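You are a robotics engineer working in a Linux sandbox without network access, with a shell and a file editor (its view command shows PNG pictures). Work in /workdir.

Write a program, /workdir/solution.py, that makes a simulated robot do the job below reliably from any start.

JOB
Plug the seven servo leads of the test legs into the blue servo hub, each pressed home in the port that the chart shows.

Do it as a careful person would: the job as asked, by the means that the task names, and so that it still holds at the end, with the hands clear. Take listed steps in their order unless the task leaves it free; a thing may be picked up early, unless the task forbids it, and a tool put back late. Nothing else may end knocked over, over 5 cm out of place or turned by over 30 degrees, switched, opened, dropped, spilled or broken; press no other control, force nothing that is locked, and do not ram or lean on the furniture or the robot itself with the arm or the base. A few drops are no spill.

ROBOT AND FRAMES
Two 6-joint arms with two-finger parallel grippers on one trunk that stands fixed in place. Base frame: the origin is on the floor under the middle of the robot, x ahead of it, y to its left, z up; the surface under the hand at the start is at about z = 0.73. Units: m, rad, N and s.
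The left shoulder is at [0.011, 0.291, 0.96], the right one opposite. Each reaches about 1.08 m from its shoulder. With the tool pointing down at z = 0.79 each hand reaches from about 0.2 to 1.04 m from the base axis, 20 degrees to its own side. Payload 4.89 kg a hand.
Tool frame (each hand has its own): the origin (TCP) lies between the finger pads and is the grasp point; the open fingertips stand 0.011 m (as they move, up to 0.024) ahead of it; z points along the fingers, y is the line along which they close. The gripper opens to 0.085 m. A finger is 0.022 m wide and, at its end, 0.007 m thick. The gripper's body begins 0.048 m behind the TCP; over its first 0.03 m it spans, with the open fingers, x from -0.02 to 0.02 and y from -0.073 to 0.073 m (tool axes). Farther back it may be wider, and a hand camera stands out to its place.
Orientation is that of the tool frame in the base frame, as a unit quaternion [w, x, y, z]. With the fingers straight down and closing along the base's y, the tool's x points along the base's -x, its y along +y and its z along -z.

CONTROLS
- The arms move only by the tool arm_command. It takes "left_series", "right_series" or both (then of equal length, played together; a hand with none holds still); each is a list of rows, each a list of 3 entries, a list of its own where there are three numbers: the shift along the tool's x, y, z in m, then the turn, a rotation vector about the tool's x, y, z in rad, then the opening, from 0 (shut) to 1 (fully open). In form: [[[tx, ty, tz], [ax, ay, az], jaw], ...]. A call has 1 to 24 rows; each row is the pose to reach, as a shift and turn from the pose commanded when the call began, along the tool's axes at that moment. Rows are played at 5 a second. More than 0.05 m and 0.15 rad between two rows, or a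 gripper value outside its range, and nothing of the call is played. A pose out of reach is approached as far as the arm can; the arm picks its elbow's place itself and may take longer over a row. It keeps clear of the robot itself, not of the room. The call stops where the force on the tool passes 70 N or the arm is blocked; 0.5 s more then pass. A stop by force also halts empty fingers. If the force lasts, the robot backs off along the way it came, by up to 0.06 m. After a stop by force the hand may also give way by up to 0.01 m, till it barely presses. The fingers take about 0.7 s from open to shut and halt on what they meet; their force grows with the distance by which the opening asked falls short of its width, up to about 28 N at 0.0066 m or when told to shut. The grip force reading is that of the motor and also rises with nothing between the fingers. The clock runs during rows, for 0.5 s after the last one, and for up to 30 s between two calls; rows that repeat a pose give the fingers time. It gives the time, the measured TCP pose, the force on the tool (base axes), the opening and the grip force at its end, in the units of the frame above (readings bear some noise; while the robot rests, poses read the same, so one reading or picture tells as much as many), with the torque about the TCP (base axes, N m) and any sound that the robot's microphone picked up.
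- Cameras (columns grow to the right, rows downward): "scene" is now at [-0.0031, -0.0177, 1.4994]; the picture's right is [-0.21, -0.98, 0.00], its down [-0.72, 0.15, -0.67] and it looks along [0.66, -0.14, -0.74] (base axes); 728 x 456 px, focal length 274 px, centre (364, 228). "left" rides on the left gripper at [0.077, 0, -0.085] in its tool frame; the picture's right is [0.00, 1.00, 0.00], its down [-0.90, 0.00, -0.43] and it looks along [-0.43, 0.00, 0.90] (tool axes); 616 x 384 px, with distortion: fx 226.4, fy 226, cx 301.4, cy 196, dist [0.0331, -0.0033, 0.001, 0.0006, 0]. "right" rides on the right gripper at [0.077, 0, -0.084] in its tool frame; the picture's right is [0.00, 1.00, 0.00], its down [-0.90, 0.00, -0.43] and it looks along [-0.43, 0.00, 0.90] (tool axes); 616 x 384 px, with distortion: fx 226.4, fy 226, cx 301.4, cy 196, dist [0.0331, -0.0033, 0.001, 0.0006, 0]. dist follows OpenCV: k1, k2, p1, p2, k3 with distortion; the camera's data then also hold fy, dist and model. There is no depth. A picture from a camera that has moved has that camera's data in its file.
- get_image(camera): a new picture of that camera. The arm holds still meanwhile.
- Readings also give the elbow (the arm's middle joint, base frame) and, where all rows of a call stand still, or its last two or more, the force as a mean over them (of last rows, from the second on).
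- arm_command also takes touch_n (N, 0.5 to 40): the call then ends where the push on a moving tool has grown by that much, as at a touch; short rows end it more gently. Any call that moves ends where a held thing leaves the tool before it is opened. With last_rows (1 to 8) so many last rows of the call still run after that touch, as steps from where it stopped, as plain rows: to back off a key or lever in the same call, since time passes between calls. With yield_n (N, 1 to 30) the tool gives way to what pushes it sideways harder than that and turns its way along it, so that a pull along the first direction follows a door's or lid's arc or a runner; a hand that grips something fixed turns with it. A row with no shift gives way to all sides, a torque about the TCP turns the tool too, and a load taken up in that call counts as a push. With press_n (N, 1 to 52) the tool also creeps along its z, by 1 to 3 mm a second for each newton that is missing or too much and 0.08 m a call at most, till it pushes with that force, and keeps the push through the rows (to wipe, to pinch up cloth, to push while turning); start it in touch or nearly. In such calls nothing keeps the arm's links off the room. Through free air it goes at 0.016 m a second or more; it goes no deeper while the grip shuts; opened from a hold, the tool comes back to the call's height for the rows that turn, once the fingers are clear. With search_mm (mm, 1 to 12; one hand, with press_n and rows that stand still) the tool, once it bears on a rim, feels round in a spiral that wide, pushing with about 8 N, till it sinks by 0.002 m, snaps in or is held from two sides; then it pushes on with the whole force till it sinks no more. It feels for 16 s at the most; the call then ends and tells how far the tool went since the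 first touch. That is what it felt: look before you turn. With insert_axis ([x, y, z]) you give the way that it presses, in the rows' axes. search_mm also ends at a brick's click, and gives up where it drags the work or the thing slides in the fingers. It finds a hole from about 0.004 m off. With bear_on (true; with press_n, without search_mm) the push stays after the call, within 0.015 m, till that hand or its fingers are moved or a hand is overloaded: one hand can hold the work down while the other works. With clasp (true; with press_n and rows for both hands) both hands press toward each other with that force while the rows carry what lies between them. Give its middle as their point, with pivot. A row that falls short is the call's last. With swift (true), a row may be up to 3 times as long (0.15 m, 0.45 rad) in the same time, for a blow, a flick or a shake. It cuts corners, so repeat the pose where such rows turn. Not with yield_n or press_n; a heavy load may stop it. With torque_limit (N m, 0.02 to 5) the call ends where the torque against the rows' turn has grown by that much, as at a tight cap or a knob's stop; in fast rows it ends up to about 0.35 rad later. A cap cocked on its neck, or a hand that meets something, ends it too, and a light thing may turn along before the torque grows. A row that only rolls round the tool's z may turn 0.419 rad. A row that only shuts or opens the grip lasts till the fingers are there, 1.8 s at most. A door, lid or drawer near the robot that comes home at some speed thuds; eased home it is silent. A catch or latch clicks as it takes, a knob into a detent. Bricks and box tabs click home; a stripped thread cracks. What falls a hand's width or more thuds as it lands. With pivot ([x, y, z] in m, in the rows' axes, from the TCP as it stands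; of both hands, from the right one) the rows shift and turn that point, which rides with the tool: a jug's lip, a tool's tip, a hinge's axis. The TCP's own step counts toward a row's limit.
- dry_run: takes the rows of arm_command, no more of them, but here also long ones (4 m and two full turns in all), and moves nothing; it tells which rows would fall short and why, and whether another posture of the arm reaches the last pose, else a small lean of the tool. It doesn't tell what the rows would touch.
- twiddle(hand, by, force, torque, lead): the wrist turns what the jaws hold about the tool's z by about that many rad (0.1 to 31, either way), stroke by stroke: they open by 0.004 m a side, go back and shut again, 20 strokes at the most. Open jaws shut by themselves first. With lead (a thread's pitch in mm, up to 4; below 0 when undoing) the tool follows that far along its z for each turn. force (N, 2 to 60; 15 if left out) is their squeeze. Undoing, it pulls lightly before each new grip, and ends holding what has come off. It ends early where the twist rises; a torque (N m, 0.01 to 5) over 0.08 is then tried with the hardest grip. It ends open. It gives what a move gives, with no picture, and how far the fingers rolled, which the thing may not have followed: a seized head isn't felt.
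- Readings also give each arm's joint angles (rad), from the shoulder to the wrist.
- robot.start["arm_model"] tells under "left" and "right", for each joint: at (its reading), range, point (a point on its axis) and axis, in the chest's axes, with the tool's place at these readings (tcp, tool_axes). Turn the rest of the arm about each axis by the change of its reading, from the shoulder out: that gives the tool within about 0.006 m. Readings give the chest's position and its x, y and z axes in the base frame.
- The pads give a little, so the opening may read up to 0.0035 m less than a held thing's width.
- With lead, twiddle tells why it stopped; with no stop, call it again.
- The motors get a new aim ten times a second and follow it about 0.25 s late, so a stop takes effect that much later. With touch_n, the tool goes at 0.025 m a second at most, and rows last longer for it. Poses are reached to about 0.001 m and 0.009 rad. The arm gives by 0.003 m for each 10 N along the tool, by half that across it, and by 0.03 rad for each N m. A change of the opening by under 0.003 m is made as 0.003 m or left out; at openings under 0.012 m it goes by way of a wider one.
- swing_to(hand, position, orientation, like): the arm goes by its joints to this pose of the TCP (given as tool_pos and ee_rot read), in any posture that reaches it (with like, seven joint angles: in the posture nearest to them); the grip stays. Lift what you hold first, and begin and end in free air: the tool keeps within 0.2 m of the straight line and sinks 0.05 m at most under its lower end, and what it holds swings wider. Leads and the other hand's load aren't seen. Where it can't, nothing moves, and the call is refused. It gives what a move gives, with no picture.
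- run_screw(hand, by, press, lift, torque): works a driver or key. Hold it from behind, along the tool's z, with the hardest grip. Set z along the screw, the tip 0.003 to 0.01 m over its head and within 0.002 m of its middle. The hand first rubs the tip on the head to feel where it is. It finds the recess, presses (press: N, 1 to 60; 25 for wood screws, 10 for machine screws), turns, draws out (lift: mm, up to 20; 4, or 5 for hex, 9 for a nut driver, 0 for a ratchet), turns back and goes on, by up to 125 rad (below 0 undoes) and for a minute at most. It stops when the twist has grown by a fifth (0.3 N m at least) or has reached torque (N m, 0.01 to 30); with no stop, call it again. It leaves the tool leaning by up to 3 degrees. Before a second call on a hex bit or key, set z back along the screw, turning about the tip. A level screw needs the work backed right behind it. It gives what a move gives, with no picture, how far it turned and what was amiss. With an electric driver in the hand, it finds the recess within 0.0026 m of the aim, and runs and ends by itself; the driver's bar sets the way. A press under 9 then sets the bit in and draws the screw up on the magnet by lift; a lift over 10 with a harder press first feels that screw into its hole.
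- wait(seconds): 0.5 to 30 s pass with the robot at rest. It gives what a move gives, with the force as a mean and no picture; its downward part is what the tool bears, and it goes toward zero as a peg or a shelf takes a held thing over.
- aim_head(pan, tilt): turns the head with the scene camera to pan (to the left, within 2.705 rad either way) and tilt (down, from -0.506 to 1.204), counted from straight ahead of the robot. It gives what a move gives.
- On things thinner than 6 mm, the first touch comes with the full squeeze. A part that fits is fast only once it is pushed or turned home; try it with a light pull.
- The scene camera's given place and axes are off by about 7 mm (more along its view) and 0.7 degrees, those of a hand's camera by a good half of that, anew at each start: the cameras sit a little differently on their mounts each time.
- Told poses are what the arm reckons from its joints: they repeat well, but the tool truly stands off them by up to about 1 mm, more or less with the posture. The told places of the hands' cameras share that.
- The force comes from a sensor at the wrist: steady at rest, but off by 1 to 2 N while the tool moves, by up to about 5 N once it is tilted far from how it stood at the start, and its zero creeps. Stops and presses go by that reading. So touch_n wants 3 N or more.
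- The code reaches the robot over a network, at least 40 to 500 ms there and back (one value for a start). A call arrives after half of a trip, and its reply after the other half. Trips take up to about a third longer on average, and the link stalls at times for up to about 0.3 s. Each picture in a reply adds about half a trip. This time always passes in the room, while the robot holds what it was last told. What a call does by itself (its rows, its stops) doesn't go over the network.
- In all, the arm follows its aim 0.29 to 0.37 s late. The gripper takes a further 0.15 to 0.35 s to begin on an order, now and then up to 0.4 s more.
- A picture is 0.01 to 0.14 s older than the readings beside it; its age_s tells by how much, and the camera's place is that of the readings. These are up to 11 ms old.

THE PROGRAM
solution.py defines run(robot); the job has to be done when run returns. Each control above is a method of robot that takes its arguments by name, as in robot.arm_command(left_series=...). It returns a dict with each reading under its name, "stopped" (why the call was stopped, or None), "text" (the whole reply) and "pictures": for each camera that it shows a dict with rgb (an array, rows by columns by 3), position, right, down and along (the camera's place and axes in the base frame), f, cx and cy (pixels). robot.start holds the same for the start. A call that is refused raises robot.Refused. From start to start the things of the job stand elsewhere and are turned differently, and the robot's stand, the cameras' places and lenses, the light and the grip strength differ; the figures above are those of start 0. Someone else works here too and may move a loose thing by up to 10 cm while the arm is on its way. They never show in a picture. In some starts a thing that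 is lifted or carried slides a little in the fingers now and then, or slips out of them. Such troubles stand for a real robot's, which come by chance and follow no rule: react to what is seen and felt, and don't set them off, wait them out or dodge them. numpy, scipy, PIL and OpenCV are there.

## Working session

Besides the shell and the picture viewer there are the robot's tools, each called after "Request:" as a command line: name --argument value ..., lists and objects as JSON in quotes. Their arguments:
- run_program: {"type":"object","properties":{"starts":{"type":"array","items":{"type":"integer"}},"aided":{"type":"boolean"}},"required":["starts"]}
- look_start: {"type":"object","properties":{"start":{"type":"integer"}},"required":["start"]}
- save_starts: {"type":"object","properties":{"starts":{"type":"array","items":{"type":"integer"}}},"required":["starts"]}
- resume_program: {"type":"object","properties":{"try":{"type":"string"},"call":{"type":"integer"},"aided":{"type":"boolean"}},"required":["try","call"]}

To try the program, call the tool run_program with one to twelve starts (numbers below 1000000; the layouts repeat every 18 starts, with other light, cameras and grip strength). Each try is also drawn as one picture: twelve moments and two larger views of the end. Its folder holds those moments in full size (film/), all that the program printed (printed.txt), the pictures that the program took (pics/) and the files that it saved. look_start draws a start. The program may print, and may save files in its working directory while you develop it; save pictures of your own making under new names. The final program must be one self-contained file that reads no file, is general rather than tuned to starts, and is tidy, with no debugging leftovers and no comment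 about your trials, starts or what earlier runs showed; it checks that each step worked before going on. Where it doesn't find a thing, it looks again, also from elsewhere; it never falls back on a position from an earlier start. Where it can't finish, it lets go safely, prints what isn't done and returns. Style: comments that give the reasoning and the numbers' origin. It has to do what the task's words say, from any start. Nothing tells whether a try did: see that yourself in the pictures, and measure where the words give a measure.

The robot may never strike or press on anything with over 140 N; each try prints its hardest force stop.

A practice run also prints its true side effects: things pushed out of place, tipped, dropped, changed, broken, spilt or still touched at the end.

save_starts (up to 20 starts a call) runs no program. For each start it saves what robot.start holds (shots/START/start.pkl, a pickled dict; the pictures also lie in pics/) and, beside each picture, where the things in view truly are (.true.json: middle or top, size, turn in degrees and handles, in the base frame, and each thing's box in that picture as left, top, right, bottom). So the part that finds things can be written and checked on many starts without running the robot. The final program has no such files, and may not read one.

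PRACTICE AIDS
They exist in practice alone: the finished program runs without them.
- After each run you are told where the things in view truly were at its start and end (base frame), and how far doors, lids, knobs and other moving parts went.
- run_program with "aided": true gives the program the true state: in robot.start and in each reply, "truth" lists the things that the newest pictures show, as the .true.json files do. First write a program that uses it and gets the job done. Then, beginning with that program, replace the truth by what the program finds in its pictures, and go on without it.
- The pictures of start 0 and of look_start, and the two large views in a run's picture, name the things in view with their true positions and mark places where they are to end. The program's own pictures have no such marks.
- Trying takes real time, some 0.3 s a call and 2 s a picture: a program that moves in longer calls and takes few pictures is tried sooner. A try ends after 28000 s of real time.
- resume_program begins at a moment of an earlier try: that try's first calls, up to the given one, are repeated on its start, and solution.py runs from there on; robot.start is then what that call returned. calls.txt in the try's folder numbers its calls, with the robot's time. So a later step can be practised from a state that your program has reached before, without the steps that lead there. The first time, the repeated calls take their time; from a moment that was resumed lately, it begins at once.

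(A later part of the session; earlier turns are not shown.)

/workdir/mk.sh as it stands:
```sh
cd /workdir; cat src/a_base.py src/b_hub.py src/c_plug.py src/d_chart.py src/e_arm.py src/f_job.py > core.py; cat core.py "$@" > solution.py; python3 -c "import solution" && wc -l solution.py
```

```bash
cd /workdir && cat src/c_plug.py; cat dev_spy.py dev_drop.py
```

```text
# ---------------------------------------------------------------- the plugs
# Plug frame: origin where the nose leaves the body, z along the nose, x out of a broad face.

CHROMA = np.array([[1, -1, 0], [1, 1, -2]]) / np.sqrt([[2], [6]])


def chroma(rgb):
    """Colour without its brightness: a point of the plane with grey at the origin."""
    rgb = np.asarray(rgb, np.float32)
    return (rgb @ CHROMA.T / (rgb.sum(-1, keepdims=True) + 15)).astype(np.float32)


def unlikeness(rgb, colour):
    """How far off a colour is; shade and glare change its strength, so hue counts more."""
    seen, wanted = chroma(rgb), chroma(COLOURS[colour])
    if colour == "white":
        return np.linalg.norm(seen, axis=-1)
    along = wanted / np.linalg.norm(wanted)
    return np.hypot(seen @ [-along[1], along[0]], 0.5 * (seen - wanted) @ along)


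def colour_of(rgb):
    return np.array(list(COLOURS))[np.argmin([unlikeness(rgb, colour) for colour in COLOURS], 0)]


def colour_map(view, colour):
    """How much of the colour each pixel holds. Hues over 27 degrees off, the neighbours', give none."""
    if colour is None or colour == "white":
        return grey(view.rgb)
    along = chroma(TINTS[colour]) / np.linalg.norm(chroma(TINTS[colour]))
    seen = view.rgb @ CHROMA.T
    return np.maximum(seen @ along - 2 * abs(seen @ [-along[1], along[0]]), 0).astype(np.float32)


def slopes(view, colour, blur):
    """The colour map's gradient, evened out so that a clear edge gives about 1 in sun and in shade."""
    if (colour, blur) not in view.memo:
        image = cv2.GaussianBlur(colour_map(view, colour), (0, 0), blur)
        slope = np.dstack([cv2.Sobel(image, cv2.CV_32F, 1, 0), cv2.Sobel(image, cv2.CV_32F, 0, 1)]) / 8
        power = cv2.GaussianBlur((slope ** 2).sum(-1), (0, 0), 2.5 * blur)
        grain = (1 + 0.025 * cv2.GaussianBlur(grey(view.rgb), (0, 0), 4)) / blur
        view.memo[colour, blur] = slope / np.sqrt(2 * power + grain ** 2)[..., None]
    return view.memo[colour, blur]


def loops(corners, pieces):
    """Closed runs of points round four-cornered faces."""
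    corners = np.asarray(corners, float)
    share = (np.arange(pieces) / pieces)[:, None]
    points = corners[:, :, None] * (1 - share) + np.roll(corners, -1, 1)[:, :, None] * share
    return np.concatenate([points.reshape(len(corners), -1, 3), corners[:, :1]], 1)


def block(rear, front, pieces):
    """The faces between two rectangles (half x, half y, z), each anticlockwise as seen from outside."""
    back, ahead = ([[sx * x, sy * y, z] for sx, sy in ((1, 1), (-1, 1), (-1, -1), (1, -1))]
                   for x, y, z in (rear, front))
    return loops([[back[k - 1], back[k], ahead[k], ahead[k - 1]] for k in range(4)] + [back[::-1], ahead], pieces)


BODY_FACES = block((THICK / 2, WIDE / 2, -LONG), (THICK / 2, WIDE / 2, 0), 4)
NOSE_FACES = block((2.5 * MM, 5.5 * MM, 0), (2.5 * MM, 5.5 * MM, NOSE), 2)[:4]
# The body at half its size: what is left to test for overlaps when a fit is 3 mm off.
BODY_CORE = (BODY_FACES.reshape(-1, 3) - [0, 0, LONG / 2]) / 2
BOOT_FACES = block((2 * MM, 2 * MM, -LONG - BOOT), (2.8 * MM, 2.8 * MM, -LONG), 2)[:5]


def placed(poses, points):
    """The points in each of many frames."""
    flat = np.asarray(points, float).reshape(-1, 3) @ poses[:, :3, :3].transpose(0, 2, 1) + poses[:, None, :3, 3]
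    return flat.reshape(len(poses), *np.shape(points))


def standout(view, slope, poses, faces, lit=False):
    """For each pose, how evenly the map rises all round into the faces that the camera sees: -1 to 1.

    Edges between two seen faces cancel, which leaves the outline. With lit, a face counts as far
    as it looks up: a white side is no brighter than the table.
    """
    points = placed(poses, faces)
    pixels = view.project(points)
    step, middle = np.diff(pixels, axis=2), (pixels[:, :, 1:] + pixels[:, :, :-1]) / 2
    rise = view.sample(middle.reshape(len(poses), -1, 2), slope, cv2.INTER_LINEAR).reshape(middle.shape)
    rise = rise * view.inside(middle)[..., None]
    inflow = (rise[..., 0] * step[..., 1] - rise[..., 1] * step[..., 0]).sum(2)
    area = (middle[..., 1] * step[..., 0]).sum(2)
    weight = (area > 0).astype(float)
    if lit:
        normals = np.cross(faces[:, 1] - faces[:, 0], faces[:, -2] - faces[:, 0])
        normals /= np.linalg.norm(normals, axis=1, keepdims=True)
        weight *= np.clip(1.4 * poses[:, 2, :3] @ normals.T, 0, 1)
    # An outline is about 4.2 times as long as the root of the area inside it.
    return (weight * inflow).sum(1) / (4.2 * np.sqrt(np.maximum(area, 0).sum(1)) + 1e-6)


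def plug_score(views, colour):
    """A measure for climb of how well a plug explains the pictures: coloured body, black boot, pale nose."""
    def score(poses, level):
        # Blurred edges draw from farther, sharp ones place better.
        blur, total = 1.6 if level < 2 else 0.9, 0
        for view in views:
            bright = slopes(view, None, blur)
            body = standout(view, slopes(view, colour, blur), poses, BODY_FACES, lit=colour == "white")
            boot = -standout(view, bright, poses, BOOT_FACES)
            nose = standout(view, bright, poses, NOSE_FACES, lit=True)
            # The parts count about by their outlines' lengths; the minimum rewards having both.
            total = total + 0.45 * body + 0.25 * boot + 0.15 * nose + 0.15 * np.minimum(body, boot)
        return total / len(views)

    return score


def scatter(poses, spread, count, dice):
    """Copies of the poses, each shifted and turned at random in its own axes."""
    steps = dice.uniform(-1, 1, (count, 6)) * spread
    moves = np.tile(np.eye(4), (count, 1, 1))
    moves[:, :3, 3], moves[:, :3, :3] = steps[:, :3], turn(steps[:, 3:])
    return poses[np.arange(count) % len(poses)] @ moves


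def climb(score, starts, spread, count=600, rounds=6):
    """(score, pose) of the best pose found by scattering ever closer round the best so far."""
    dice = np.random.default_rng(0)
    best, spread = np.reshape(starts, (-1, 4, 4)), np.asarray(spread, float)
    for level in range(rounds):
        poses = np.concatenate([best, scatter(best, spread * 0.5 ** level, count, dice)])
        values = score(poses, level)
        best = poses[np.argsort(-values)[:max(1, count // 50 >> level)]]
    return values.max(), best[0]


def shows(views, plug, colour):
    """Whether the body has this colour, as far as leads and glare leave it to be seen.

    Sockets and numerals are white too, but hold black or blue. So white must be white all over,
    with nothing darker than a shadow makes it: 0.35 of the brightest.
    """
    points = apply(plug, [[[0, y * MM, z * MM] for y in (-4, 0, 4) for z in (-4, -7.5, -11, -14.5, -18)]])
    seen = np.concatenate([view.sample(view.project(points)) for view in views])
    right = (colour_of(seen) == colour) & (grey(seen) > 0.35 * grey(seen).max(1, keepdims=True))
    return right.mean() > (0.88 if colour == "white" else 0.5)


def centre_of(plug):
    return apply(plug, [0, 0, -LONG / 2])


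def lying(place, yaw, table, pitch=0.0):
    """A plug on the table with its body's middle over the place; at yaw 0 its nose points to the robot.

    With a pitch it lies nose down, as when its lead props it up.
    """
    plug = pose([place[0], place[1], 0], facing(yaw, pitch - np.pi / 2)) @ pose([0, 0, LONG / 2])
    lowest = min(apply(plug, faces)[..., 2].min() for faces in (BODY_FACES, NOSE_FACES, BOOT_FACES))
    return shifted(plug, UP * (table - lowest))


def pitch_of(plug):
    return np.arcsin(np.clip(-plug[2, 2], -1, 1))


def levelled(plug, table):
    """The pose as the pads will leave it, or None unless the plug lies about broad side down on the table."""
    x, y, z = -plug[:3, 2]
    level = lying(centre_of(plug), np.arctan2(y, x), table, pitch_of(plug))
    # Closing pads roll a plug back from 25 degrees. Its nose may point 35 degrees down or 12 up.
    if abs(plug[2, 1]) < 0.42 and -0.2 < z < 0.57 and abs(centre_of(plug)[2] - centre_of(level)[2]) < 5 * MM:
        return level
    return None


def marks(views, colour, middle, half, heights, count):
    """Points near the middle where all views show a plug's most telling part, likeliest first.

    That is the body's colour or, as white is much like the table, the black boot.
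    """
    step, layers = 1.5 * MM, []
    for height in heights:
        maps = []
        for view in views:
            x, y = grid(half[0], half[1], step)
            pixels = view.project(np.stack([x + middle[0], y + middle[1], 0 * x + height], -1))
            bright = view.sample(pixels, grey(view.rgb), cv2.INTER_LINEAR)
            around = cv2.GaussianBlur(bright, (0, 0), 5) + 10
            if colour == "white":
                # Closing fills dark spots and lines alike; the opening then drops the lines.
                spots = cv2.morphologyEx(bright, cv2.MORPH_BLACKHAT, np.ones((9, 9)))
                spots = cv2.GaussianBlur(spots, (0, 0), 1.2) - cv2.GaussianBlur(spots, (0, 0), 4)
            else:
                spots = view.sample(pixels, colour_map(view, colour), cv2.INTER_LINEAR)
                spots = cv2.GaussianBlur(cv2.morphologyEx(spots, cv2.MORPH_OPEN, np.ones((4, 4))), (0, 0), 3)
                spots = spots - cv2.GaussianBlur(spots, (0, 0), 9)
            maps.append(spots / around * view.inside(pixels))
        layers.append(np.min(maps, 0))
    best, level = np.max(layers, 0), np.argmax(layers, 0)
    peaks = np.argwhere((best == cv2.dilate(best, np.ones((9, 9)))) & (best > 0.02))
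    # Sockets, screws and the other boots are dark spots too.
    peaks = peaks[np.argsort(-best[tuple(peaks.T)])][:10 * count if colour == "white" else count]
    return [np.array([x[r, c] + middle[0], y[r, c] + middle[1], heights[level[r, c]]]) for r, c in peaks]


def about(mark, colour, rotations):
    """Plug poses with these rotations that have their telling part on the mark."""
    poses = np.tile(pose(mark), (len(rotations), 1, 1))
    poses[:, :3, :3] = rotations
    return poses @ pose([0, 0, LONG + BOOT / 2 if colour == "white" else LONG / 2])


def best_at_marks(views, colour, hub, spots, rotations, spread):
    """(score, pose) of the best plug of this colour that has one of the rotations on one of the spots."""
    def sifted(fits):
        fits = [(value, plug) for value, plug in fits
                if shows(views, plug, colour) and not buried(hub, apply(plug, BODY_CORE))]
        return sorted(fits, key=lambda fit: -fit[0])

    score = plug_score(views, colour)
    rough = sifted(climb(score, about(spot, colour, rotations), spread, 300, 2) for spot in spots)
    return (sifted(climb(score, plug, spread) for _, plug in rough[:2]) + [(0.0, None)])[0]


def find_lying(views, colour, hub, middle, half):
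    """(score, pose) of this plug lying flat on the table near the middle."""
    spots = marks(views, colour, middle, half, [table_of(hub) + THICK / 2], 3)
    rotations = [facing(yaw, -np.pi / 2) for yaw in np.radians(np.arange(0, 360, 10))]
    return best_at_marks(views, colour, hub, spots, rotations, [0, 4 * MM, 4 * MM, 0.2, 0, 0])


def find_tumbled(views, colour, hub, middle, half):
    """(score, pose) of this plug in any attitude: on its side, on the hub, or propped up by its lead."""
    spots = marks(views, colour, middle, half, table_of(hub) + np.arange(6, 70, 3) * MM, 3)
    rotations = Rotation.from_quat(np.random.default_rng(0).normal(size=(1200, 4))).as_matrix()
    return best_at_marks(views, colour, hub, spots, rotations, [3 * MM] * 3 + [0.3] * 3)


def find_plug(views, colour, hub, middle, half):
    """(score, pose) of the plug near the middle. Two views tell whether it lies flat."""
    score, plug = find_lying(views, colour, hub, middle, half)
    others = [] if score > SURE_FIT else [find_tumbled(views, colour, hub, middle, half)]
    if plug is not None:
        others.append(climb(plug_score(views, colour), plug, [4 * MM, 2 * MM, 3 * MM, 0.1, 0.4, 0.3], rounds=7))
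    # With three more ways to move, a free fit always gains a little: that is taken off.
    return max([(score, plug)] + [(value - 0.07, other) for value, other in others], key=lambda fit: fit[0])


def find_between_fingers(view, colour, near, table):
    """(score, pose) of the plug that the open fingers stand over, lying flat or propped up by its lead."""
    score, fits = plug_score([view], colour), []
    for pitch in np.radians(np.arange(0, 36, 7)):
        starts = [lying(centre_of(near) + near[:3, 2] * slide * MM, yaw_of(near), table, pitch)
                  for slide in range(-16, 9, 4)]
        plug = climb(score, starts, [0, 6 * MM, 4 * MM, 0.3, 0, 0], 300, 3)[1]
        # A shift along a pitched plug leaves the table, so it is laid down again for the fine fit.
        plug = lying(centre_of(plug), yaw_of(plug), table, pitch)
        value, plug = climb(score, plug, [0, 1.5 * MM, 1.5 * MM, 0.1, 0, 0], 200, 5)
        fits.append((value, lying(centre_of(plug), yaw_of(plug), table, pitch)))
    # From this side too flat a pitch fits almost as well as the true one; a step too steep loses 0.04 or more.
    best = max(value for value, _ in fits)
    return [fit for fit in fits if fit[0] > best - 0.035][-1]


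import pickle,sys,traceback,time
np.set_printoptions(precision=4,suppress=True,linewidth=200)
LIMIT=470; LOG=[]; TAG=['']; DETAIL=[]; SPY=[None]
_print=print
def note(*a): DETAIL.append('#%d '%SPY[0].n+' '.join(map(str,a)))
def print(*a): note('PRINT',*a); _print('#%d'%SPY[0].n,*[str(x)[:150] for x in a])
class Spy:
    def __init__(s,r): s._r=r; s.start=r.start; s.Refused=r.Refused; s.truth={}; s.n=0; s.last=r.start; s.note(r.start)
    def note(s,g):
        for t in g.get('truth',[]): s.truth[t['name']]=t
    def __getattr__(s,k):
        def f(**kw):
            if s.n>LIMIT and TAG[0]!='end': raise KeyError('too many calls')
            g=getattr(s._r,k)(**kw); s.n+=1
            if k=='get_image': s.note(g); LOG.append((s.n,TAG[0],kw['camera'],{a:b for a,b in s.last.items() if a not in('pictures','truth','arm_model')},g))
            elif 'left_tool_pos' in g: s.last=g
            if k=='dry_run' and 'short' in g['text']: note('dry',g['text'][:160])
            if g.get('heard') or g.get('stopped'): note('heard',g.get('heard'),'stop',str(g.get('stopped'))[:120])
            if 'pop' in str(g.get('heard')) or 'thud' in str(g.get('heard')): _print('#%d'%s.n,TAG[0],'heard',g.get('heard'))
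            return g
        return f
def tinfo(c):
    t=SPY[0].truth.get(c+' plug'); return 'truth %s yaw %s tilt %s'%(t['centre'],t['yaw'],t['tilt']) if t else ''
def pinfo(p): return 'None' if p is None else 'c %s yaw %.0f tilt %.0f up %.2f'%(apply(p,[0,0,-0.0105]),np.degrees(np.arctan2(-p[1,2],-p[0,2]))+90,np.degrees(np.arccos(-p[2,2])),p[2,0])
def tagged(name):
    f=getattr(Job,name)
    def g(self,*a,**k):
        old=TAG[0]; c=[x for x in a if isinstance(x,str)]
        if name!='regard' or True: TAG[0]=(c[0]+' ' if c else '')+name
        try: out=f(self,*a,**k)
        finally: TAG[0]=old
        if name=='locate': note(c[0],'located',pinfo(out),tinfo(c[0]))
        if name=='pick': note(c[0],'picked',pinfo(self.seen[c[0]]),tinfo(c[0]),'hold',1e3*(out-HOLD)[:3,3],a[0].name,a[0].opening)
        if name=='regard': note(c[0],'regard',1e3*(out-HOLD)[:3,3],pinfo(a[0].pose@np.linalg.inv(out)),tinfo(c[0])); self._hold=out; self._c=c[0]; k and note('rise %.1f'%(1e3*((a[0].pose@np.linalg.inv(out))[2,3]-self._port[2,3])))
        if name=='lay_out': (note if c[0]=='white' and not a[2] else print)(c[0],'laid out from',pinfo(a[1]),'to',pinfo(self.seen[c[0]])[:42],out[0].name)
        if name=='meet_hub': note(a[0].name,'hub',a[0].hub[:3,3],np.degrees(yaw_of(a[0].hub)),a[0].mount); META[a[0].name]=(a[0].hub,a[0].mount.copy())
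        if name=='survey': note('legs',self.local(self.legs[:3,3]),self.ports,self.order()); META['state']=(self.legs,self.furniture,self.ports,dict(self.seen),dict(self.rests))
        if name=='push' and not out: _print('#%d'%SPY[0].n,getattr(self,'_c',''),'miss')
        if name=='let_go': note('let go',a[0].opening)
        if name=='inspect':
            print('rises',' '.join('%s %.1f'%(c[0],r/MM) for c,r in out.items()))
        if name=='touch_hub': note('touch %.1f'%(1e3*(out[2,3]-a[1][2,3])),'slide %.1f'%(1e3*((out@a[2])[2,3]-(a[1]@HOLD)[2,3]))); self._port=out
        return out
    setattr(Job,name,g)
META={}
for name in 'meet_hub meet_legs meet_chart survey locate pick regard lay_out lean_over touch_hub push let_go inspect press_again'.split(): tagged(name)
def logged(name):
    f=globals()[name]
    def g(*a,**k):
        out=f(*a,**k); note(name,*[x for x in a if isinstance(x,str)],'%.2f'%out[0],pinfo(out[1]) if name[5] in 'ltb' and name!='find_legs' else ''); return out
    globals()[name]=g
for name in 'find_between_fingers find_lying find_tumbled find_legs find_chart find_hub'.split(): logged(name)
_climb=climb
def climb(score,starts,spread,count=600,rounds=6):
    out=_climb(score,starts,spread,count,rounds)
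    if sys._getframe(1).f_code.co_name in('pick','regard','inspect'): note('  fit',sys._getframe(1).f_code.co_name,'%.2f'%out[0])
    return out
_bear=Arm.bear
def bear(self,goal):
    _bear(self,goal); J=META['job']
    if hasattr(J,'_hold'): note('  bear',(1e3*((self.pose@np.linalg.inv(J._hold))[:3,3]-self.port(J.ports[J._c])[:3,3])).round(1),(self.force-sys._getframe(1).f_locals.get('idle',0)).round(1))
Arm.bear=bear
_init=Job.__init__
def init(self,robot): _init(self,robot); META['job']=self
Job.__init__=init
_run=run
def run(robot):
    robot=SPY[0]=Spy(robot); t0=time.process_time()
    try: _run(robot)
    except Exception: _print(traceback.format_exc()[-900:])
    finally:
        TAG[0]='end'; robot.get_image(camera='scene')
        for c in COLOURS: note(c,tinfo(c))
        note('cpu',time.process_time()-t0)
        META.pop('job',None); pickle.dump(LOG,open('log.pkl','wb')); pickle.dump(META,open('meta.pkl','wb')); open('detail.txt','w').write('\n'.join(DETAIL)+'\n')

LIMIT=1000
DROPPED=set(); DICE=[None]
_deliver=Job.deliver
def deliver(self,arm,colour,hold):
    if DICE[0] is None: DICE[0]=np.random.default_rng(int(abs(self.hub[0,3])*1e7))
    d=DICE[0]
    if colour not in DROPPED:
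        DROPPED.add(colour)
        if d.random()<0.45:
            port=arm.port(self.ports[colour])
            way=[e@hold for e in self.ascent(self.seen[colour],port[:3,:3])+[over(port,0.02,0.047),over(port,IN_FRONT,0.025)]]
            P=arm.steps(way,25*MM); k=d.integers(2,len(P))
            arm.ease(*P[:k+1]); arm.grip(30*MM); arm.grip(0)
            print(colour,'DROP at',(1e3*self.local(arm.aim[:3,3])).round())
            raise Stopped('dropped')
    return _deliver(self,arm,colour,hold)
Job.deliver=deliver
```

```bash
cd /workdir && cp -r src src_v4 && sed -i 's/^LIMIT=470/LIMIT=900/' dev_spy.py && sh mk.sh dev_spy.py
```

```text
1513 solution.py
```

Request:
run_program --starts '[36,37,38,39,40,41,42,43,44,45,46,47]'

```text
start 36: the program ran to its end; ended at 494 s after 268 calls; force stops 0; side effects: none; picture: runs/026_start36/film.png
truly, at the start (base frame, m): red lead middle [0.703, 0.027, 0.759]; red plug middle [0.557, 0.147, 0.735], turned 91.0 degrees; yellow lead middle [0.688, -0.003, 0.747]; yellow plug middle [0.555, 0.065, 0.735], turned 90.0 degrees; blue lead middle [0.674, -0.04, 0.735]; blue plug middle [0.545, -0.005, 0.735], turned 92.0 degrees; white lead middle [0.722, -0.171, 0.779]; white plug middle [0.682, -0.124, 0.735], turned 8.0 degrees; green lead middle [0.711, -0.273, 0.735]; green plug middle [0.607, -0.323, 0.735], turned 95.0 degrees; orange lead middle [0.717, -0.303, 0.747]; orange plug middle [0.605, -0.387, 0.735], turned 93.0 degrees; purple lead middle [0.722, -0.328, 0.759]; purple plug middle [0.585, -0.445, 0.735], turned 87.0 degrees; port chart middle [0.906, 0.123, 0.815], turned -90.0 degrees; mini servo middle [0.634, -0.61, 0.749], turned -78.0 degrees
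truly, at the end (base frame, m): red lead middle [0.708, -0.053, 0.784]; red plug middle [0.606, -0.094, 0.771], turned 91.0 degrees; yellow lead middle [0.655, -0.117, 0.778]; yellow plug middle [0.606, -0.206, 0.77], turned 90.0 degrees; blue lead middle [0.684, -0.059, 0.767]; blue plug middle [0.606, -0.066, 0.77], turned 90.0 degrees; white lead middle [0.68, -0.18, 0.814]; white plug middle [0.606, -0.178, 0.771], turned 89.0 degrees; green lead middle [0.668, -0.184, 0.779]; green plug middle [0.606, -0.122, 0.771], turned 90.0 degrees; orange lead middle [0.69, -0.254, 0.773]; orange plug middle [0.606, -0.234, 0.771], turned 91.0 degrees; purple lead middle [0.681, -0.228, 0.785]; purple plug middle [0.606, -0.15, 0.77], turned 90.0 degrees; mini servo middle [0.576, -0.61, 0.749], turned -99.0 degrees; mini servo middle [0.634, -0.61, 0.749], turned -78.0 degrees
#266 rises y -0.2 o -0.4 p -0.1 g 0.2 b 0.1 w -0.7 r 0.3
#267 All seven leads are plugged in.

start 37: the program ran to its end; ended at 520 s after 274 calls; force stops 0; side effects: none; picture: runs/026_start37/film.png
truly, at the start (base frame, m): red lead middle [0.661, 0.186, 0.761]; red plug middle [0.531, 0.322, 0.735], turned 96.0 degrees; yellow lead middle [0.661, 0.155, 0.747]; yellow plug middle [0.549, 0.244, 0.735], turned 86.0 degrees; blue lead middle [0.619, 0.117, 0.735]; blue plug middle [0.491, 0.186, 0.735], turned 96.0 degrees; white lead middle [0.668, -0.034, 0.781]; white plug middle [0.635, 0.003, 0.735], turned -6.0 degrees; green lead middle [0.624, -0.111, 0.735]; green plug middle [0.495, -0.153, 0.735], turned 88.0 degrees; orange lead middle [0.633, -0.147, 0.747]; orange plug middle [0.497, -0.214, 0.735], turned 85.0 degrees; purple lead middle [0.66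, -0.173, 0.759]; purple plug middle [0.511, -0.288, 0.735], turned 97.0 degrees; mini servo middle [0.642, -0.46, 0.749], turned -82.0 degrees; mini servo middle [0.584, -0.46, 0.749], turned -78.0 degrees
truly, at the end (base frame, m): red lead middle [0.66, 0.094, 0.787]; red plug middle [0.556, 0.056, 0.771], turned 91.0 degrees; yellow lead middle [0.604, 0.034, 0.778]; yellow plug middle [0.556, -0.056, 0.77], turned 90.0 degrees; blue lead middle [0.635, 0.086, 0.77]; blue plug middle [0.556, 0.084, 0.77], turned 90.0 degrees; white lead middle [0.63, -0.03, 0.813]; white plug middle [0.556, -0.027, 0.771], turned 90.0 degrees; green lead middle [0.621, -0.034, 0.775]; green plug middle [0.556, 0.028, 0.771], turned 88.0 degrees; orange lead middle [0.638, -0.106, 0.774]; orange plug middle [0.556, -0.085, 0.771], turned 91.0 degrees; purple lead middle [0.652, -0.075, 0.783]; purple plug middle [0.556, 0.0, 0.771], turned 90.0 degrees; mini servo middle [0.526, -0.46, 0.749], turned -99.0 degrees; mini servo middle [0.584, -0.46, 0.749], turned -78.0 degrees
#140 purple miss
#272 rises b -0.0 r 0.2 p -0.1 o 0.1 w -0.7 y -0.3 g -0.2
#273 All seven leads are plugged in.

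start 38: the program ran to its end; ended at 526 s after 267 calls; force stops 0; side effects: none; picture: runs/026_start38/film.png
truly, at the start (base frame, m): red lead middle [0.662, 0.027, 0.759]; red plug middle [0.516, 0.137, 0.735], turned 96.0 degrees; yellow lead middle [0.663, 0.003, 0.747]; yellow plug middle [0.55, 0.08, 0.735], turned 89.0 degrees; blue lead middle [0.643, -0.026, 0.735]; blue plug middle [0.53, 0.03, 0.735], turned 98.0 degrees; white lead middle [0.675, -0.151, 0.779]; white plug middle [0.644, -0.088, 0.735], turned 8.0 degrees; green lead middle [0.609, -0.262, 0.737]; green plug middle [0.479, -0.34, 0.735], turned 87.0 degrees; orange lead middle [0.667, -0.293, 0.747]; orange plug middle [0.548, -0.352, 0.735], turned 98.0 degrees; purple lead middle [0.665, -0.334, 0.76]; purple plug middle [0.532, -0.463, 0.735], turned 85.0 degrees; mini servo middle [0.526, -0.61, 0.749], turned -99.0 degrees; mini servo middle [0.584, -0.61, 0.749], turned -78.0 degrees
truly, at the end (base frame, m): red lead middle [0.662, -0.054, 0.784]; red plug middle [0.556, -0.094, 0.771], turned 91.0 degrees; yellow lead middle [0.605, -0.116, 0.777]; yellow plug middle [0.556, -0.206, 0.77], turned 90.0 degrees; blue lead middle [0.634, -0.061, 0.768]; blue plug middle [0.556, -0.066, 0.77], turned 90.0 degrees; white lead middle [0.633, -0.176, 0.812]; white plug middle [0.556, -0.177, 0.771], turned 90.0 degrees; green lead middle [0.624, -0.166, 0.784]; green plug middle [0.556, -0.122, 0.771], turned 89.0 degrees; orange lead middle [0.639, -0.257, 0.77]; orange plug middle [0.556, -0.235, 0.771], turned 90.0 degrees; purple lead middle [0.636, -0.227, 0.784]; purple plug middle [0.556, -0.15, 0.77], turned 89.0 degrees; mini servo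 middle [0.526, -0.61, 0.749], turned -99.0 degrees; mini servo middle [0.584, -0.61, 0.749], turned -78.0 degrees
#265 rises p -0.3 o 0.5 g 0.5 b -0.0 w -0.1 r 0.4 y -0.2
#266 All seven leads are plugged in.

start 39: the program ran to its end; ended at 480 s after 271 calls; force stops 0; side effects: none; picture: runs/026_start39/film.png
truly, at the start (base frame, m): red lead middle [0.656, 0.077, 0.759]; red plug middle [0.51, 0.202, 0.735], turned 84.0 degrees; yellow lead middle [0.626, 0.055, 0.748]; yellow plug middle [0.499, 0.155, 0.735], turned 95.0 degrees; blue lead middle [0.633, 0.019, 0.735]; blue plug middle [0.511, 0.074, 0.735], turned 85.0 degrees; white lead middle [0.677, -0.104, 0.779]; white plug middle [0.649, -0.043, 0.735], turned 6.0 degrees; green lead middle [0.629, -0.216, 0.735]; green plug middle [0.503, -0.265, 0.735], turned 90.0 degrees; orange lead middle [0.656, -0.248, 0.747]; orange plug middle [0.533, -0.313, 0.735], turned 89.0 degrees; purple lead middle [0.686, -0.277, 0.759]; purple plug middle [0.565, -0.385, 0.735], turned 83.0 degrees; mini servo middle [0.642, -0.56, 0.749], turned -82.0 degrees; mini servo middle [0.584, -0.56, 0.749], turned -78.0 degrees
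truly, at the end (base frame, m): red lead middle [0.661, -0.004, 0.783]; red plug middle [0.556, -0.044, 0.771], turned 90.0 degrees; yellow lead middle [0.613, -0.075, 0.776]; yellow plug middle [0.556, -0.156, 0.77], turned 90.0 degrees; blue lead middle [0.635, -0.009, 0.767]; blue plug middle [0.556, -0.016, 0.77], turned 90.0 degrees; white lead middle [0.631, -0.128, 0.812]; white plug middle [0.556, -0.127, 0.771], turned 90.0 degrees; green lead middle [0.621, -0.138, 0.777]; green plug middle [0.556, -0.073, 0.771], turned 90.0 degrees; orange lead middle [0.639, -0.207, 0.772]; orange plug middle [0.556, -0.185, 0.771], turned 90.0 degrees; purple lead middle [0.631, -0.177, 0.784]; purple plug middle [0.556, -0.1, 0.77], turned 90.0 degrees; mini servo middle [0.526, -0.56, 0.749], turned -99.0 degrees; mini servo middle [0.584, -0.56, 0.749], turned -78.0 degrees
#168 orange miss
#269 rises g 0.8 w -0.2 y -0.4 o 0.1 p -0.1 r 0.3 b 0.5
#270 All seven leads are plugged in.

start 40: the program ran to its end; ended at 500 s after 285 calls; force stops 0; side effects: none; picture: runs/026_start40/film.png
truly, at the start (base frame, m): red lead middle [0.736, 0.07, 0.758]; red plug middle [0.605, 0.167, 0.735], turned 90.0 degrees; yellow lead middle [0.693, 0.051, 0.747]; yellow plug middle [0.564, 0.129, 0.735], turned 90.0 degrees; blue lead middle [0.66, 0.01, 0.736]; blue plug middle [0.528, 0.086, 0.735], turned 83.0 degrees; white lead middle [0.711, -0.1, 0.779]; white plug middle [0.671, -0.036, 0.735], turned 4.0 degrees; green lead middle [0.7, -0.223, 0.735]; green plug middle [0.589, -0.274, 0.735], turned 91.0 degrees; orange lead middle [0.722, -0.254, 0.747]; orange plug middle [0.615, -0.339, 0.735], turned 96.0 degrees; purple lead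 middle [0.703, -0.281, 0.76]; purple plug middle [0.564, -0.409, 0.735], turned 84.0 degrees; mini servo middle [0.576, -0.56, 0.749], turned -99.0 degrees; mini servo middle [0.634, -0.56, 0.749], turned -78.0 degrees
truly, at the end (base frame, m): red lead middle [0.707, -0.002, 0.781]; red plug middle [0.606, -0.045, 0.771], turned 91.0 degrees; yellow lead middle [0.654, -0.066, 0.78]; yellow plug middle [0.606, -0.156, 0.77], turned 90.0 degrees; blue lead middle [0.68, -0.011, 0.762]; blue plug middle [0.606, -0.016, 0.77], turned 91.0 degrees; white lead middle [0.681, -0.125, 0.812]; white plug middle [0.606, -0.127, 0.771], turned 89.0 degrees; green lead middle [0.669, -0.134, 0.778]; green plug middle [0.606, -0.072, 0.77], turned 90.0 degrees; orange lead middle [0.69, -0.207, 0.772]; orange plug middle [0.606, -0.185, 0.771], turned 90.0 degrees; purple lead middle [0.688, -0.177, 0.786]; purple plug middle [0.606, -0.1, 0.771], turned 90.0 degrees; mini servo middle [0.576, -0.56, 0.749], turned -99.0 degrees; mini servo middle [0.634, -0.56, 0.749], turned -78.0 degrees
#266 rises p 0.3 g 2.1 y 0.1 b 0.1 w 0.3 o 0.9 r 0.7
#277 blue miss
#283 rises w 0.2 p 0.4 g 0.4 y 0.1 b 0.2 r 0.7 o 0.8
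#284 All seven leads are plugged in.

start 41: the program ran to its end; ended at 464 s after 269 calls; force stops 0; side effects: none; picture: runs/026_start41/film.png
truly, at the start (base frame, m): red lead middle [0.711, 0.178, 0.759]; red plug middle [0.567, 0.301, 0.735], turned 87.0 degrees; yellow lead middle [0.716, 0.154, 0.747]; yellow plug middle [0.611, 0.239, 0.735], turned 91.0 degrees; blue lead middle [0.665, 0.121, 0.738]; blue plug middle [0.542, 0.211, 0.735], turned 89.0 degrees; white lead middle [0.707, -0.001, 0.779]; white plug middle [0.66, 0.062, 0.735], turned 7.0 degrees; green lead middle [0.659, -0.115, 0.738]; green plug middle [0.531, -0.198, 0.736], turned 94.0 degrees; orange lead middle [0.671, -0.152, 0.748]; orange plug middle [0.54, -0.256, 0.735], turned 93.0 degrees; purple lead middle [0.696, -0.179, 0.759]; purple plug middle [0.552, -0.314, 0.735], turned 98.0 degrees; mini servo middle [0.692, -0.46, 0.749], turned -82.0 degrees; mini servo middle [0.634, -0.46, 0.749], turned -78.0 degrees
truly, at the end (base frame, m): red lead middle [0.713, 0.096, 0.783]; red plug middle [0.606, 0.055, 0.771], turned 91.0 degrees; yellow lead middle [0.655, 0.033, 0.778]; yellow plug middle [0.607, -0.056, 0.771], turned 90.0 degrees; blue lead middle [0.682, 0.085, 0.764]; blue plug middle [0.606, 0.084, 0.77], turned 90.0 degrees; white lead middle [0.681, -0.025, 0.813]; white plug middle [0.606, -0.027, 0.771], turned 90.0 degrees; green lead middle [0.675, -0.019, 0.787]; green plug middle [0.606, 0.027, 0.771], turned 89.0 degrees; orange lead middle [0.686, -0.102, 0.778]; orange plug middle [0.606, -0.085, 0.771], turned 90.0 degrees; purple lead middle [0.699, -0.075, 0.785]; purple plug middle [0.606, 0.0, 0.77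], turned 90.0 degrees; mini servo middle [0.576, -0.46, 0.749], turned -99.0 degrees; mini servo middle [0.57, -0.535, 0.749], turned -84.0 degrees
#267 rises w -0.3 r 0.4 y 0.2 g 0.4 p -0.6 b -0.1 o 0.0
#268 All seven leads are plugged in.

start 42: the program ran to its end; ended at 502 s after 287 calls; force stops 0; side effects: none; picture: runs/026_start42/film.png
truly, at the start (base frame, m): red lead middle [0.705, 0.22, 0.759]; red plug middle [0.549, 0.316, 0.735], turned 93.0 degrees; yellow lead middle [0.701, 0.201, 0.747]; yellow plug middle [0.578, 0.269, 0.735], turned 96.0 degrees; blue lead middle [0.67, 0.157, 0.735]; blue plug middle [0.539, 0.19, 0.735], turned 95.0 degrees; white lead middle [0.717, 0.037, 0.779]; white plug middle [0.686, 0.091, 0.735], turned -3.0 degrees; green lead middle [0.675, -0.065, 0.735]; green plug middle [0.547, -0.119, 0.735], turned 85.0 degrees; orange lead middle [0.702, -0.097, 0.747]; orange plug middle [0.577, -0.162, 0.735], turned 92.0 degrees; purple lead middle [0.713, -0.119, 0.759]; purple plug middle [0.562, -0.206, 0.735], turned 86.0 degrees; port chart middle [0.905, 0.267, 0.815], turned -87.0 degrees; mini servo middle [0.576, -0.41, 0.749], turned -99.0 degrees
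truly, at the end (base frame, m): red lead middle [0.716, 0.148, 0.781]; red plug middle [0.606, 0.106, 0.771], turned 90.0 degrees; yellow lead middle [0.655, 0.083, 0.777]; yellow plug middle [0.606, -0.006, 0.77], turned 90.0 degrees; blue lead middle [0.684, 0.141, 0.766]; blue plug middle [0.606, 0.134, 0.77], turned 91.0 degrees; white lead middle [0.681, 0.021, 0.813]; white plug middle [0.606, 0.022, 0.771], turned 89.0 degrees; green lead middle [0.673, 0.018, 0.777]; green plug middle [0.606, 0.078, 0.771], turned 90.0 degrees; orange lead middle [0.689, -0.055, 0.772]; orange plug middle [0.606, -0.034, 0.771], turned 91.0 degrees; purple lead middle [0.682, -0.028, 0.784]; purple plug middle [0.606, 0.05, 0.77], turned 90.0 degrees; mini servo middle [0.576, -0.41, 0.749], turned -99.0 degrees; mini servo middle [0.57, -0.485, 0.749], turned -84.0 degrees
#226 red miss
#265 blue plug: it stands proud; drawing it out again
#266  heard pop
#285 rises y -0.3 w -1.1 g 0.9 p -0.0 o -0.6 b 0.1 r 0.5
#286 All seven leads are plugged in.

start 43: the program ran to its end; ended at 513 s after 265 calls; force stops 0; side effects: none; picture: runs/026_start43/film.png
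truly, at the start (base frame, m): red lead middle [0.716, 0.078, 0.759]; red plug middle [0.576, 0.195, 0.735], turned 92.0 degrees; yellow lead middle [0.672, 0.055, 0.75]; yellow plug middle [0.543, 0.155, 0.735], turned 94.0 degrees; blue lead middle [0.704, 0.03, 0.735]; blue plug middle [0.605, 0.114, 0.735], turned 84.0 degrees; white lead middle [0.714, -0.096, 0.779]; white plug middle [0.684, -0.029, 0.735], turned -1.0 degrees; green lead middle [0.675, -0.216, 0.735]; green plug middle [0.549, -0.276, 0.735], turned 90.0 degrees; orange lead middle [0.712, -0.248, 0.747]; orange plug middle [0.594, -0.308, 0.735], turned 85.0 degrees; purple lead middle [0.705, -0.286, 0.761]; purple plug middle [0.574, -0.42, 0.735], turned 82.0 degrees; mini servo middle [0.692, -0.56, 0.749], turned -82.0 degrees; mini servo middle [0.634, -0.56, 0.749], turned -78.0 degrees
truly, at the end (base frame, m): red lead middle [0.714, -0.005, 0.784]; red plug middle [0.606, -0.044, 0.77], turned 90.0 degrees; yellow lead middle [0.665, -0.076, 0.778]; yellow plug middle [0.606, -0.156, 0.77], turned 90.0 degrees; blue lead middle [0.684, -0.013, 0.769]; blue plug middle [0.606, -0.016, 0.77], turned 90.0 degrees; white lead middle [0.681, -0.128, 0.812]; white plug middle [0.607, -0.127, 0.771], turned 89.0 degrees; green lead middle [0.672, -0.134, 0.775]; green plug middle [0.606, -0.073, 0.771], turned 89.0 degrees; orange lead middle [0.689, -0.207, 0.772]; orange plug middle [0.606, -0.185, 0.771], turned 91.0 degrees; purple lead middle [0.687, -0.175, 0.786]; purple plug middle [0.606, -0.1, 0.77], turned 90.0 degrees; mini servo middle [0.576, -0.56, 0.749], turned -99.0 degrees; mini servo middle [0.634, -0.56, 0.749], turned -78.0 degrees
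#263 rises p -0.1 y -0.2 w -0.3 r 0.3 b 0.3 g 1.1 o 0.3
#264 All seven leads are plugged in.

start 44: the program ran to its end; ended at 558 s after 264 calls; force stops 0; side effects: none; picture: runs/026_start44/film.png
truly, at the start (base frame, m): red lead middle [0.656, 0.227, 0.759]; red plug middle [0.511, 0.345, 0.735], turned 92.0 degrees; yellow lead middle [0.652, 0.206, 0.747]; yellow plug middle [0.534, 0.3, 0.735], turned 87.0 degrees; blue lead middle [0.614, 0.159, 0.735]; blue plug middle [0.48, 0.215, 0.735], turned 95.0 degrees; white lead middle [0.666, 0.013, 0.781]; white plug middle [0.628, 0.047, 0.735], turned -4.0 degrees; green lead middle [0.627, -0.068, 0.735]; green plug middle [0.502, -0.125, 0.735], turned 85.0 degrees; orange lead middle [0.659, -0.105, 0.747]; orange plug middle [0.544, -0.189, 0.735], turned 88.0 degrees; purple lead middle [0.674, -0.126, 0.759]; purple plug middle [0.538, -0.242, 0.735], turned 96.0 degrees; port chart middle [0.784, 0.338, 0.815], turned -94.0 degrees; mini servo middle [0.526, -0.41, 0.749], turned -99.0 degrees
truly, at the end (base frame, m): red lead middle [0.657, 0.146, 0.785]; red plug middle [0.556, 0.105, 0.771], turned 91.0 degrees; yellow lead middle [0.603, 0.083, 0.782]; yellow plug middle [0.556, -0.006, 0.77], turned 90.0 degrees; blue lead middle [0.633, 0.138, 0.768]; blue plug middle [0.556, 0.134, 0.77], turned 90.0 degrees; white lead middle [0.632, 0.023, 0.815]; white plug middle [0.556, 0.022, 0.771], turned 90.0 degrees; green lead middle [0.624, 0.017, 0.777]; green plug middle [0.556, 0.077, 0.771], turned 90.0 degrees; orange lead middle [0.64, -0.054, 0.774]; orange plug middle [0.556, -0.034, 0.77], turned 90.0 degrees; purple lead middle [0.631, -0.028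, 0.783]; purple plug middle [0.556, 0.05, 0.77], turned 90.0 degrees; mini servo middle [0.526, -0.41, 0.749], turned -99.0 degrees; mini servo middle [0.52, -0.485, 0.749], turned -84.0 degrees
#262 rises p -0.3 y -0.4 w -0.7 b -0.0 o -0.5 r 0.5 g 0.5
#263 All seven leads are plugged in.

start 45: the program ran to its end; ended at 495 s after 276 calls; force stops 0; side effects: none; picture: runs/026_start45/film.png
truly, at the start (base frame, m): red lead middle [0.715, 0.081, 0.759]; red plug middle [0.581, 0.213, 0.735], turned 87.0 degrees; yellow lead middle [0.711, 0.059, 0.747]; yellow plug middle [0.602, 0.161, 0.735], turned 85.0 degrees; blue lead middle [0.676, 0.026, 0.736]; blue plug middle [0.559, 0.118, 0.735], turned 86.0 degrees; white lead middle [0.708, -0.109, 0.779]; white plug middle [0.662, -0.053, 0.735], turned 3.0 degrees; green lead middle [0.688, -0.218, 0.735]; green plug middle [0.569, -0.264, 0.735], turned 88.0 degrees; orange lead middle [0.71, -0.254, 0.747]; orange plug middle [0.595, -0.33, 0.735], turned 83.0 degrees; purple lead middle [0.736, -0.272, 0.758]; purple plug middle [0.608, -0.381, 0.735], turned 96.0 degrees; port chart middle [0.882, 0.21, 0.815], turned -94.0 degrees; mini servo middle [0.576, -0.56, 0.749], turned -99.0 degrees
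truly, at the end (base frame, m): red lead middle [0.711, -0.004, 0.784]; red plug middle [0.606, -0.045, 0.771], turned 91.0 degrees; yellow lead middle [0.653, -0.066, 0.788]; yellow plug middle [0.606, -0.156, 0.771], turned 90.0 degrees; blue lead middle [0.686, -0.012, 0.766]; blue plug middle [0.607, -0.016, 0.771], turned 90.0 degrees; white lead middle [0.681, -0.127, 0.812]; white plug middle [0.606, -0.128, 0.771], turned 91.0 degrees; green lead middle [0.67, -0.136, 0.777]; green plug middle [0.606, -0.073, 0.771], turned 89.0 degrees; orange lead middle [0.689, -0.204, 0.775]; orange plug middle [0.606, -0.184, 0.77], turned 90.0 degrees; purple lead middle [0.681, -0.177, 0.785]; purple plug middle [0.606, -0.1, 0.77], turned 90.0 degrees; mini servo middle [0.576, -0.56, 0.749], turned -99.0 degrees; mini servo middle [0.634, -0.56, 0.749], turned -78.0 degrees
#198 yellow miss
#203 yellow miss
#274 rises o -0.3 y -0.2 w -0.2 b 1.2 p 0.1 r 0.9 g 1.3
#275 All seven leads are plugged in.

start 46: the program ran to its end; ended at 465 s after 272 calls; force stops 0; side effects: none; picture: runs/026_start46/film.png
truly, at the start (base frame, m): red lead middle [0.727, 0.081, 0.759]; red plug middle [0.601, 0.211, 0.735], turned 90.0 degrees; yellow lead middle [0.718, 0.052, 0.747]; yellow plug middle [0.606, 0.136, 0.735], turned 82.0 degrees; blue lead middle [0.668, 0.01, 0.735]; blue plug middle [0.532, 0.062, 0.735], turned 84.0 degrees; white lead middle [0.722, -0.094, 0.779]; white plug middle [0.695, -0.026, 0.735], turned 5.0 degrees; green lead middle [0.676, -0.21, 0.735]; green plug middle [0.548, -0.242, 0.735], turned 84.0 degrees; orange lead middle [0.681, -0.248, 0.747]; orange plug middle [0.544, -0.329, 0.735], turned 95.0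 degrees; purple lead middle [0.724, -0.272, 0.759]; purple plug middle [0.586, -0.372, 0.735], turned 89.0 degrees; mini servo middle [0.692, -0.56, 0.749], turned -82.0 degrees; mini servo middle [0.634, -0.56, 0.749], turned -78.0 degrees
truly, at the end (base frame, m): red lead middle [0.708, -0.004, 0.785]; red plug middle [0.606, -0.045, 0.771], turned 90.0 degrees; yellow lead middle [0.655, -0.066, 0.778]; yellow plug middle [0.607, -0.156, 0.771], turned 90.0 degrees; blue lead middle [0.686, -0.01, 0.767]; blue plug middle [0.606, -0.016, 0.77], turned 90.0 degrees; white lead middle [0.681, -0.125, 0.81]; white plug middle [0.606, -0.126, 0.771], turned 89.0 degrees; green lead middle [0.669, -0.135, 0.776]; green plug middle [0.606, -0.072, 0.771], turned 89.0 degrees; orange lead middle [0.688, -0.21, 0.77]; orange plug middle [0.606, -0.185, 0.771], turned 91.0 degrees; purple lead middle [0.697, -0.177, 0.783]; purple plug middle [0.606, -0.1, 0.77], turned 90.0 degrees; mini servo middle [0.576, -0.56, 0.749], turned -99.0 degrees; mini servo middle [0.634, -0.56, 0.749], turned -78.0 degrees
#199 yellow miss
#270 rises g -0.2 o 0.4 p -0.5 r 0.4 y 0.3 w -0.9 b -0.0
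#271 All seven leads are plugged in.

start 47: the program ran to its end; ended at 915 s after 530 calls; force stops 0; side effects: none; picture: runs/026_start47/film.png
truly, at the start (base frame, m): red lead middle [0.686, 0.121, 0.758]; red plug middle [0.557, 0.225, 0.735], turned 86.0 degrees; yellow lead middle [0.621, 0.106, 0.749]; yellow plug middle [0.499, 0.219, 0.735], turned 92.0 degrees; blue lead middle [0.612, 0.068, 0.738]; blue plug middle [0.485, 0.152, 0.735], turned 91.0 degrees; white lead middle [0.668, -0.085, 0.781]; white plug middle [0.631, -0.048, 0.735], turned -3.0 degrees; green lead middle [0.625, -0.157, 0.735]; green plug middle [0.497, -0.188, 0.735], turned 94.0 degrees; orange lead middle [0.674, -0.195, 0.747]; orange plug middle [0.565, -0.252, 0.735], turned 90.0 degrees; purple lead middle [0.679, -0.233, 0.759]; purple plug middle [0.552, -0.37, 0.735], turned 93.0 degrees; port chart middle [0.846, 0.291, 0.815], turned -86.0 degrees; mini servo middle [0.642, -0.51, 0.749], turned -82.0 degrees
truly, at the end (base frame, m): red lead middle [0.656, 0.048, 0.781]; red plug middle [0.556, 0.005, 0.771], turned 91.0 degrees; yellow lead middle [0.613, -0.029, 0.775]; yellow plug middle [0.556, -0.106, 0.77], turned 90.0 degrees; blue lead middle [0.63, 0.037, 0.761]; blue plug middle [0.556, 0.034, 0.77], turned 90.0 degrees; white lead middle [0.629, -0.078, 0.812]; white plug middle [0.556, -0.077, 0.771], turned 89.0 degrees; green lead middle [0.618, -0.087, 0.776]; green plug middle [0.556, -0.023, 0.771], turned 90.0 degrees; orange lead middle [0.64, -0.157, 0.77]; orange plug middle [0.556, -0.135, 0.771], turned 91.0 degrees; purple lead middle [0.64, -0.127, 0.784]; purple plug middle [0.556, -0.05, 0.77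], turned 90.0 degrees; mini servo middle [0.526, -0.51, 0.749], turned -99.0 degrees; mini servo middle [0.584, -0.51, 0.749], turned -78.0 degrees
#99 green laid out from c [ 0.4971 -0.1886  0.7363] yaw 95 tilt 90 up 1.00 to c [ 0.4969 -0.1987  0.7367] yaw 87 tilt 90 right
#204 yellow miss
#209 yellow miss
#270 blue miss
#283 blue miss
#290 blue plug: it does not go in; laying it down for a new grip
#301 blue plug: the fingers shut to 18.5 mm
#316 blue plug: the fingers shut to 18.5 mm
#331 blue laid out from c [0.5008 0.1524 0.7367] yaw 104 tilt 90 up 1.00 to c [0.487  0.1517 0.7367] yaw 91 tilt 90 up left
#342 blue plug: the fingers shut to 11.1 mm
#357 blue plug: the fingers shut to 18.1 mm
#372 blue plug: the fingers shut to 18.5 mm
#387 blue laid out from c [0.5063 0.1493 0.7367] yaw 115 tilt 90 up 1.00 to c [0.487  0.1517 0.7367] yaw 91 tilt 90 up left
#396 blue plug: the fingers shut to 18.5 mm
#403 rises r 0.6 w -0.1 o 0.3 p -0.1 y -0.0 g 0.9
#415 blue plug: the fingers shut to 18.5 mm
#430 blue plug: the fingers shut to 18.5 mm
#445 blue laid out from c [0.498  0.1501 0.7367] yaw 104 tilt 90 up 1.00 to c [0.487  0.1517 0.7367] yaw 91 tilt 90 up left
#454 blue plug: the fingers shut to 18.5 mm
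#469 blue plug: the fingers shut to 18.5 mm
#484 blue plug: the fingers shut to 18.5 mm
#499 blue laid out from c [0.4956 0.1513 0.7367] yaw 101 tilt 90 up 1.00 to c [0.481  0.1487 0.7367] yaw 91 tilt 90 up left
#528 rises p -0.2 r 0.8 y -0.4 b 0.3 w -0.2 g 0.6 o 0.4
#529 All seven leads are plugged in.
```

```bash
cd /workdir && awk '{n=substr($1,2)+0; if(n>=250 && n<=400) print}' runs/026_start47/detail.txt | cut -c1-170 | grep -v "bear" | head -120
```

```text
#253 find_lying blue 0.80 c [0.4872 0.1515 0.7367] yaw 91 tilt 90 up 1.00
#253 blue located c [0.4872 0.1515 0.7367] yaw 91 tilt 90 up 1.00 
#257 find_between_fingers blue 0.90 c [0.4867 0.1513 0.7367] yaw 91 tilt 90 up 1.00
#260 blue picked c [0.4867 0.1513 0.7367] yaw 91 tilt 90 up 1.00  hold [0.6245 0.     0.2928] left 0.0147
#263   fit regard 0.48
#263 blue regard [ 0.6245 -0.5796  0.979 ] c [0.5438 0.0344 0.8051] yaw 90 tilt 0 up 0.00 
#265 touch 0.8 slide -0.2
#287   fit regard 0.36
#287 blue regard [ 0.6245 -0.495   8.952 ] c [0.5439 0.0343 0.8132] yaw -81 tilt 0 up -0.00 
#290 touch -2.1 slide -11.0
#290 PRINT blue plug: it does not go in; laying it down for a new grip
#293 heard None stop stopped in row 3 (left hand): the force on the tool changed by as much as was asked; the commanded pose now lies on the 
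#296 find_between_fingers blue 0.65 c [0.4958 0.1518 0.7391] yaw 97 tilt 76 up 0.97
#298 find_between_fingers blue 0.71 c [0.498  0.152  0.7391] yaw 99 tilt 76 up 0.97
#301 PRINT blue plug: the fingers shut to 18.5 mm
#309 find_lying blue 0.75 c [0.5009 0.1531 0.7367] yaw 103 tilt 90 up 1.00
#309 find_tumbled blue 0.76 c [0.5004 0.1531 0.7381] yaw 103 tilt 84 up -0.71
#309 blue located c [0.5009 0.1531 0.7367] yaw 103 tilt 90 up 1.00 
#313 find_between_fingers blue 0.67 c [0.4991 0.1528 0.7367] yaw 104 tilt 90 up 1.00
#316 PRINT blue plug: the fingers shut to 18.5 mm
#324 find_lying blue 0.77 c [0.5008 0.1524 0.7367] yaw 104 tilt 90 up 1.00
#324 blue located c [0.5008 0.1524 0.7367] yaw 104 tilt 90 up 1.00 
#331 PRINT blue laid out from c [0.5008 0.1524 0.7367] yaw 104 tilt 90 up 1.00 to c [0.487  0.1517 0.7367] yaw 91 tilt 90 up left
#335 find_between_fingers blue 0.67 c [0.4965 0.1518 0.7379] yaw 96 tilt 83 up 0.99
#337 find_between_fingers blue 0.66 c [0.5027 0.1522 0.7391] yaw 102 tilt 76 up 0.97
#339 find_between_fingers blue 0.71 c [0.5057 0.1519 0.7391] yaw 108 tilt 76 up 0.97
#342 PRINT blue plug: the fingers shut to 11.1 mm
#350 find_lying blue 0.72 c [0.507  0.1502 0.7367] yaw 114 tilt 90 up 1.00
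#350 find_tumbled blue 0.78 c [0.5069 0.1502 0.7375] yaw 115 tilt 82 up 0.98
#350 blue located c [0.507  0.1502 0.7367] yaw 114 tilt 90 up 1.00 
#354 find_between_fingers blue 0.70 c [0.505  0.15   0.7367] yaw 114 tilt 90 up 1.00
#357 PRINT blue plug: the fingers shut to 18.1 mm
#365 find_lying blue 0.72 c [0.5062 0.1495 0.7367] yaw 114 tilt 90 up 1.00
#365 find_tumbled blue 0.74 c [0.5055 0.1494 0.7385] yaw 114 tilt 85 up -0.54
#365 blue located c [0.5062 0.1495 0.7367] yaw 114 tilt 90 up 1.00 
#369 find_between_fingers blue 0.68 c [0.5045 0.1491 0.7367] yaw 115 tilt 90 up 1.00
#372 PRINT blue plug: the fingers shut to 18.5 mm
#380 find_lying blue 0.72 c [0.5063 0.1493 0.7367] yaw 115 tilt 90 up 1.00
#380 find_tumbled blue 0.78 c [0.5057 0.1491 0.7395] yaw 116 tilt 84 up 0.99
#380 blue located c [0.5063 0.1493 0.7367] yaw 115 tilt 90 up 1.00 
#387 PRINT blue laid out from c [0.5063 0.1493 0.7367] yaw 115 tilt 90 up 1.00 to c [0.487  0.1517 0.7367] yaw 91 tilt 90 up left
#391 find_between_fingers blue 0.68 c [0.4939 0.1511 0.7367] yaw 98 tilt 90 up 1.00
#393 find_between_fingers blue 0.70 c [0.4962 0.1512 0.7367] yaw 102 tilt 90 up 1.00
#396 PRINT blue plug: the fingers shut to 18.5 mm
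```

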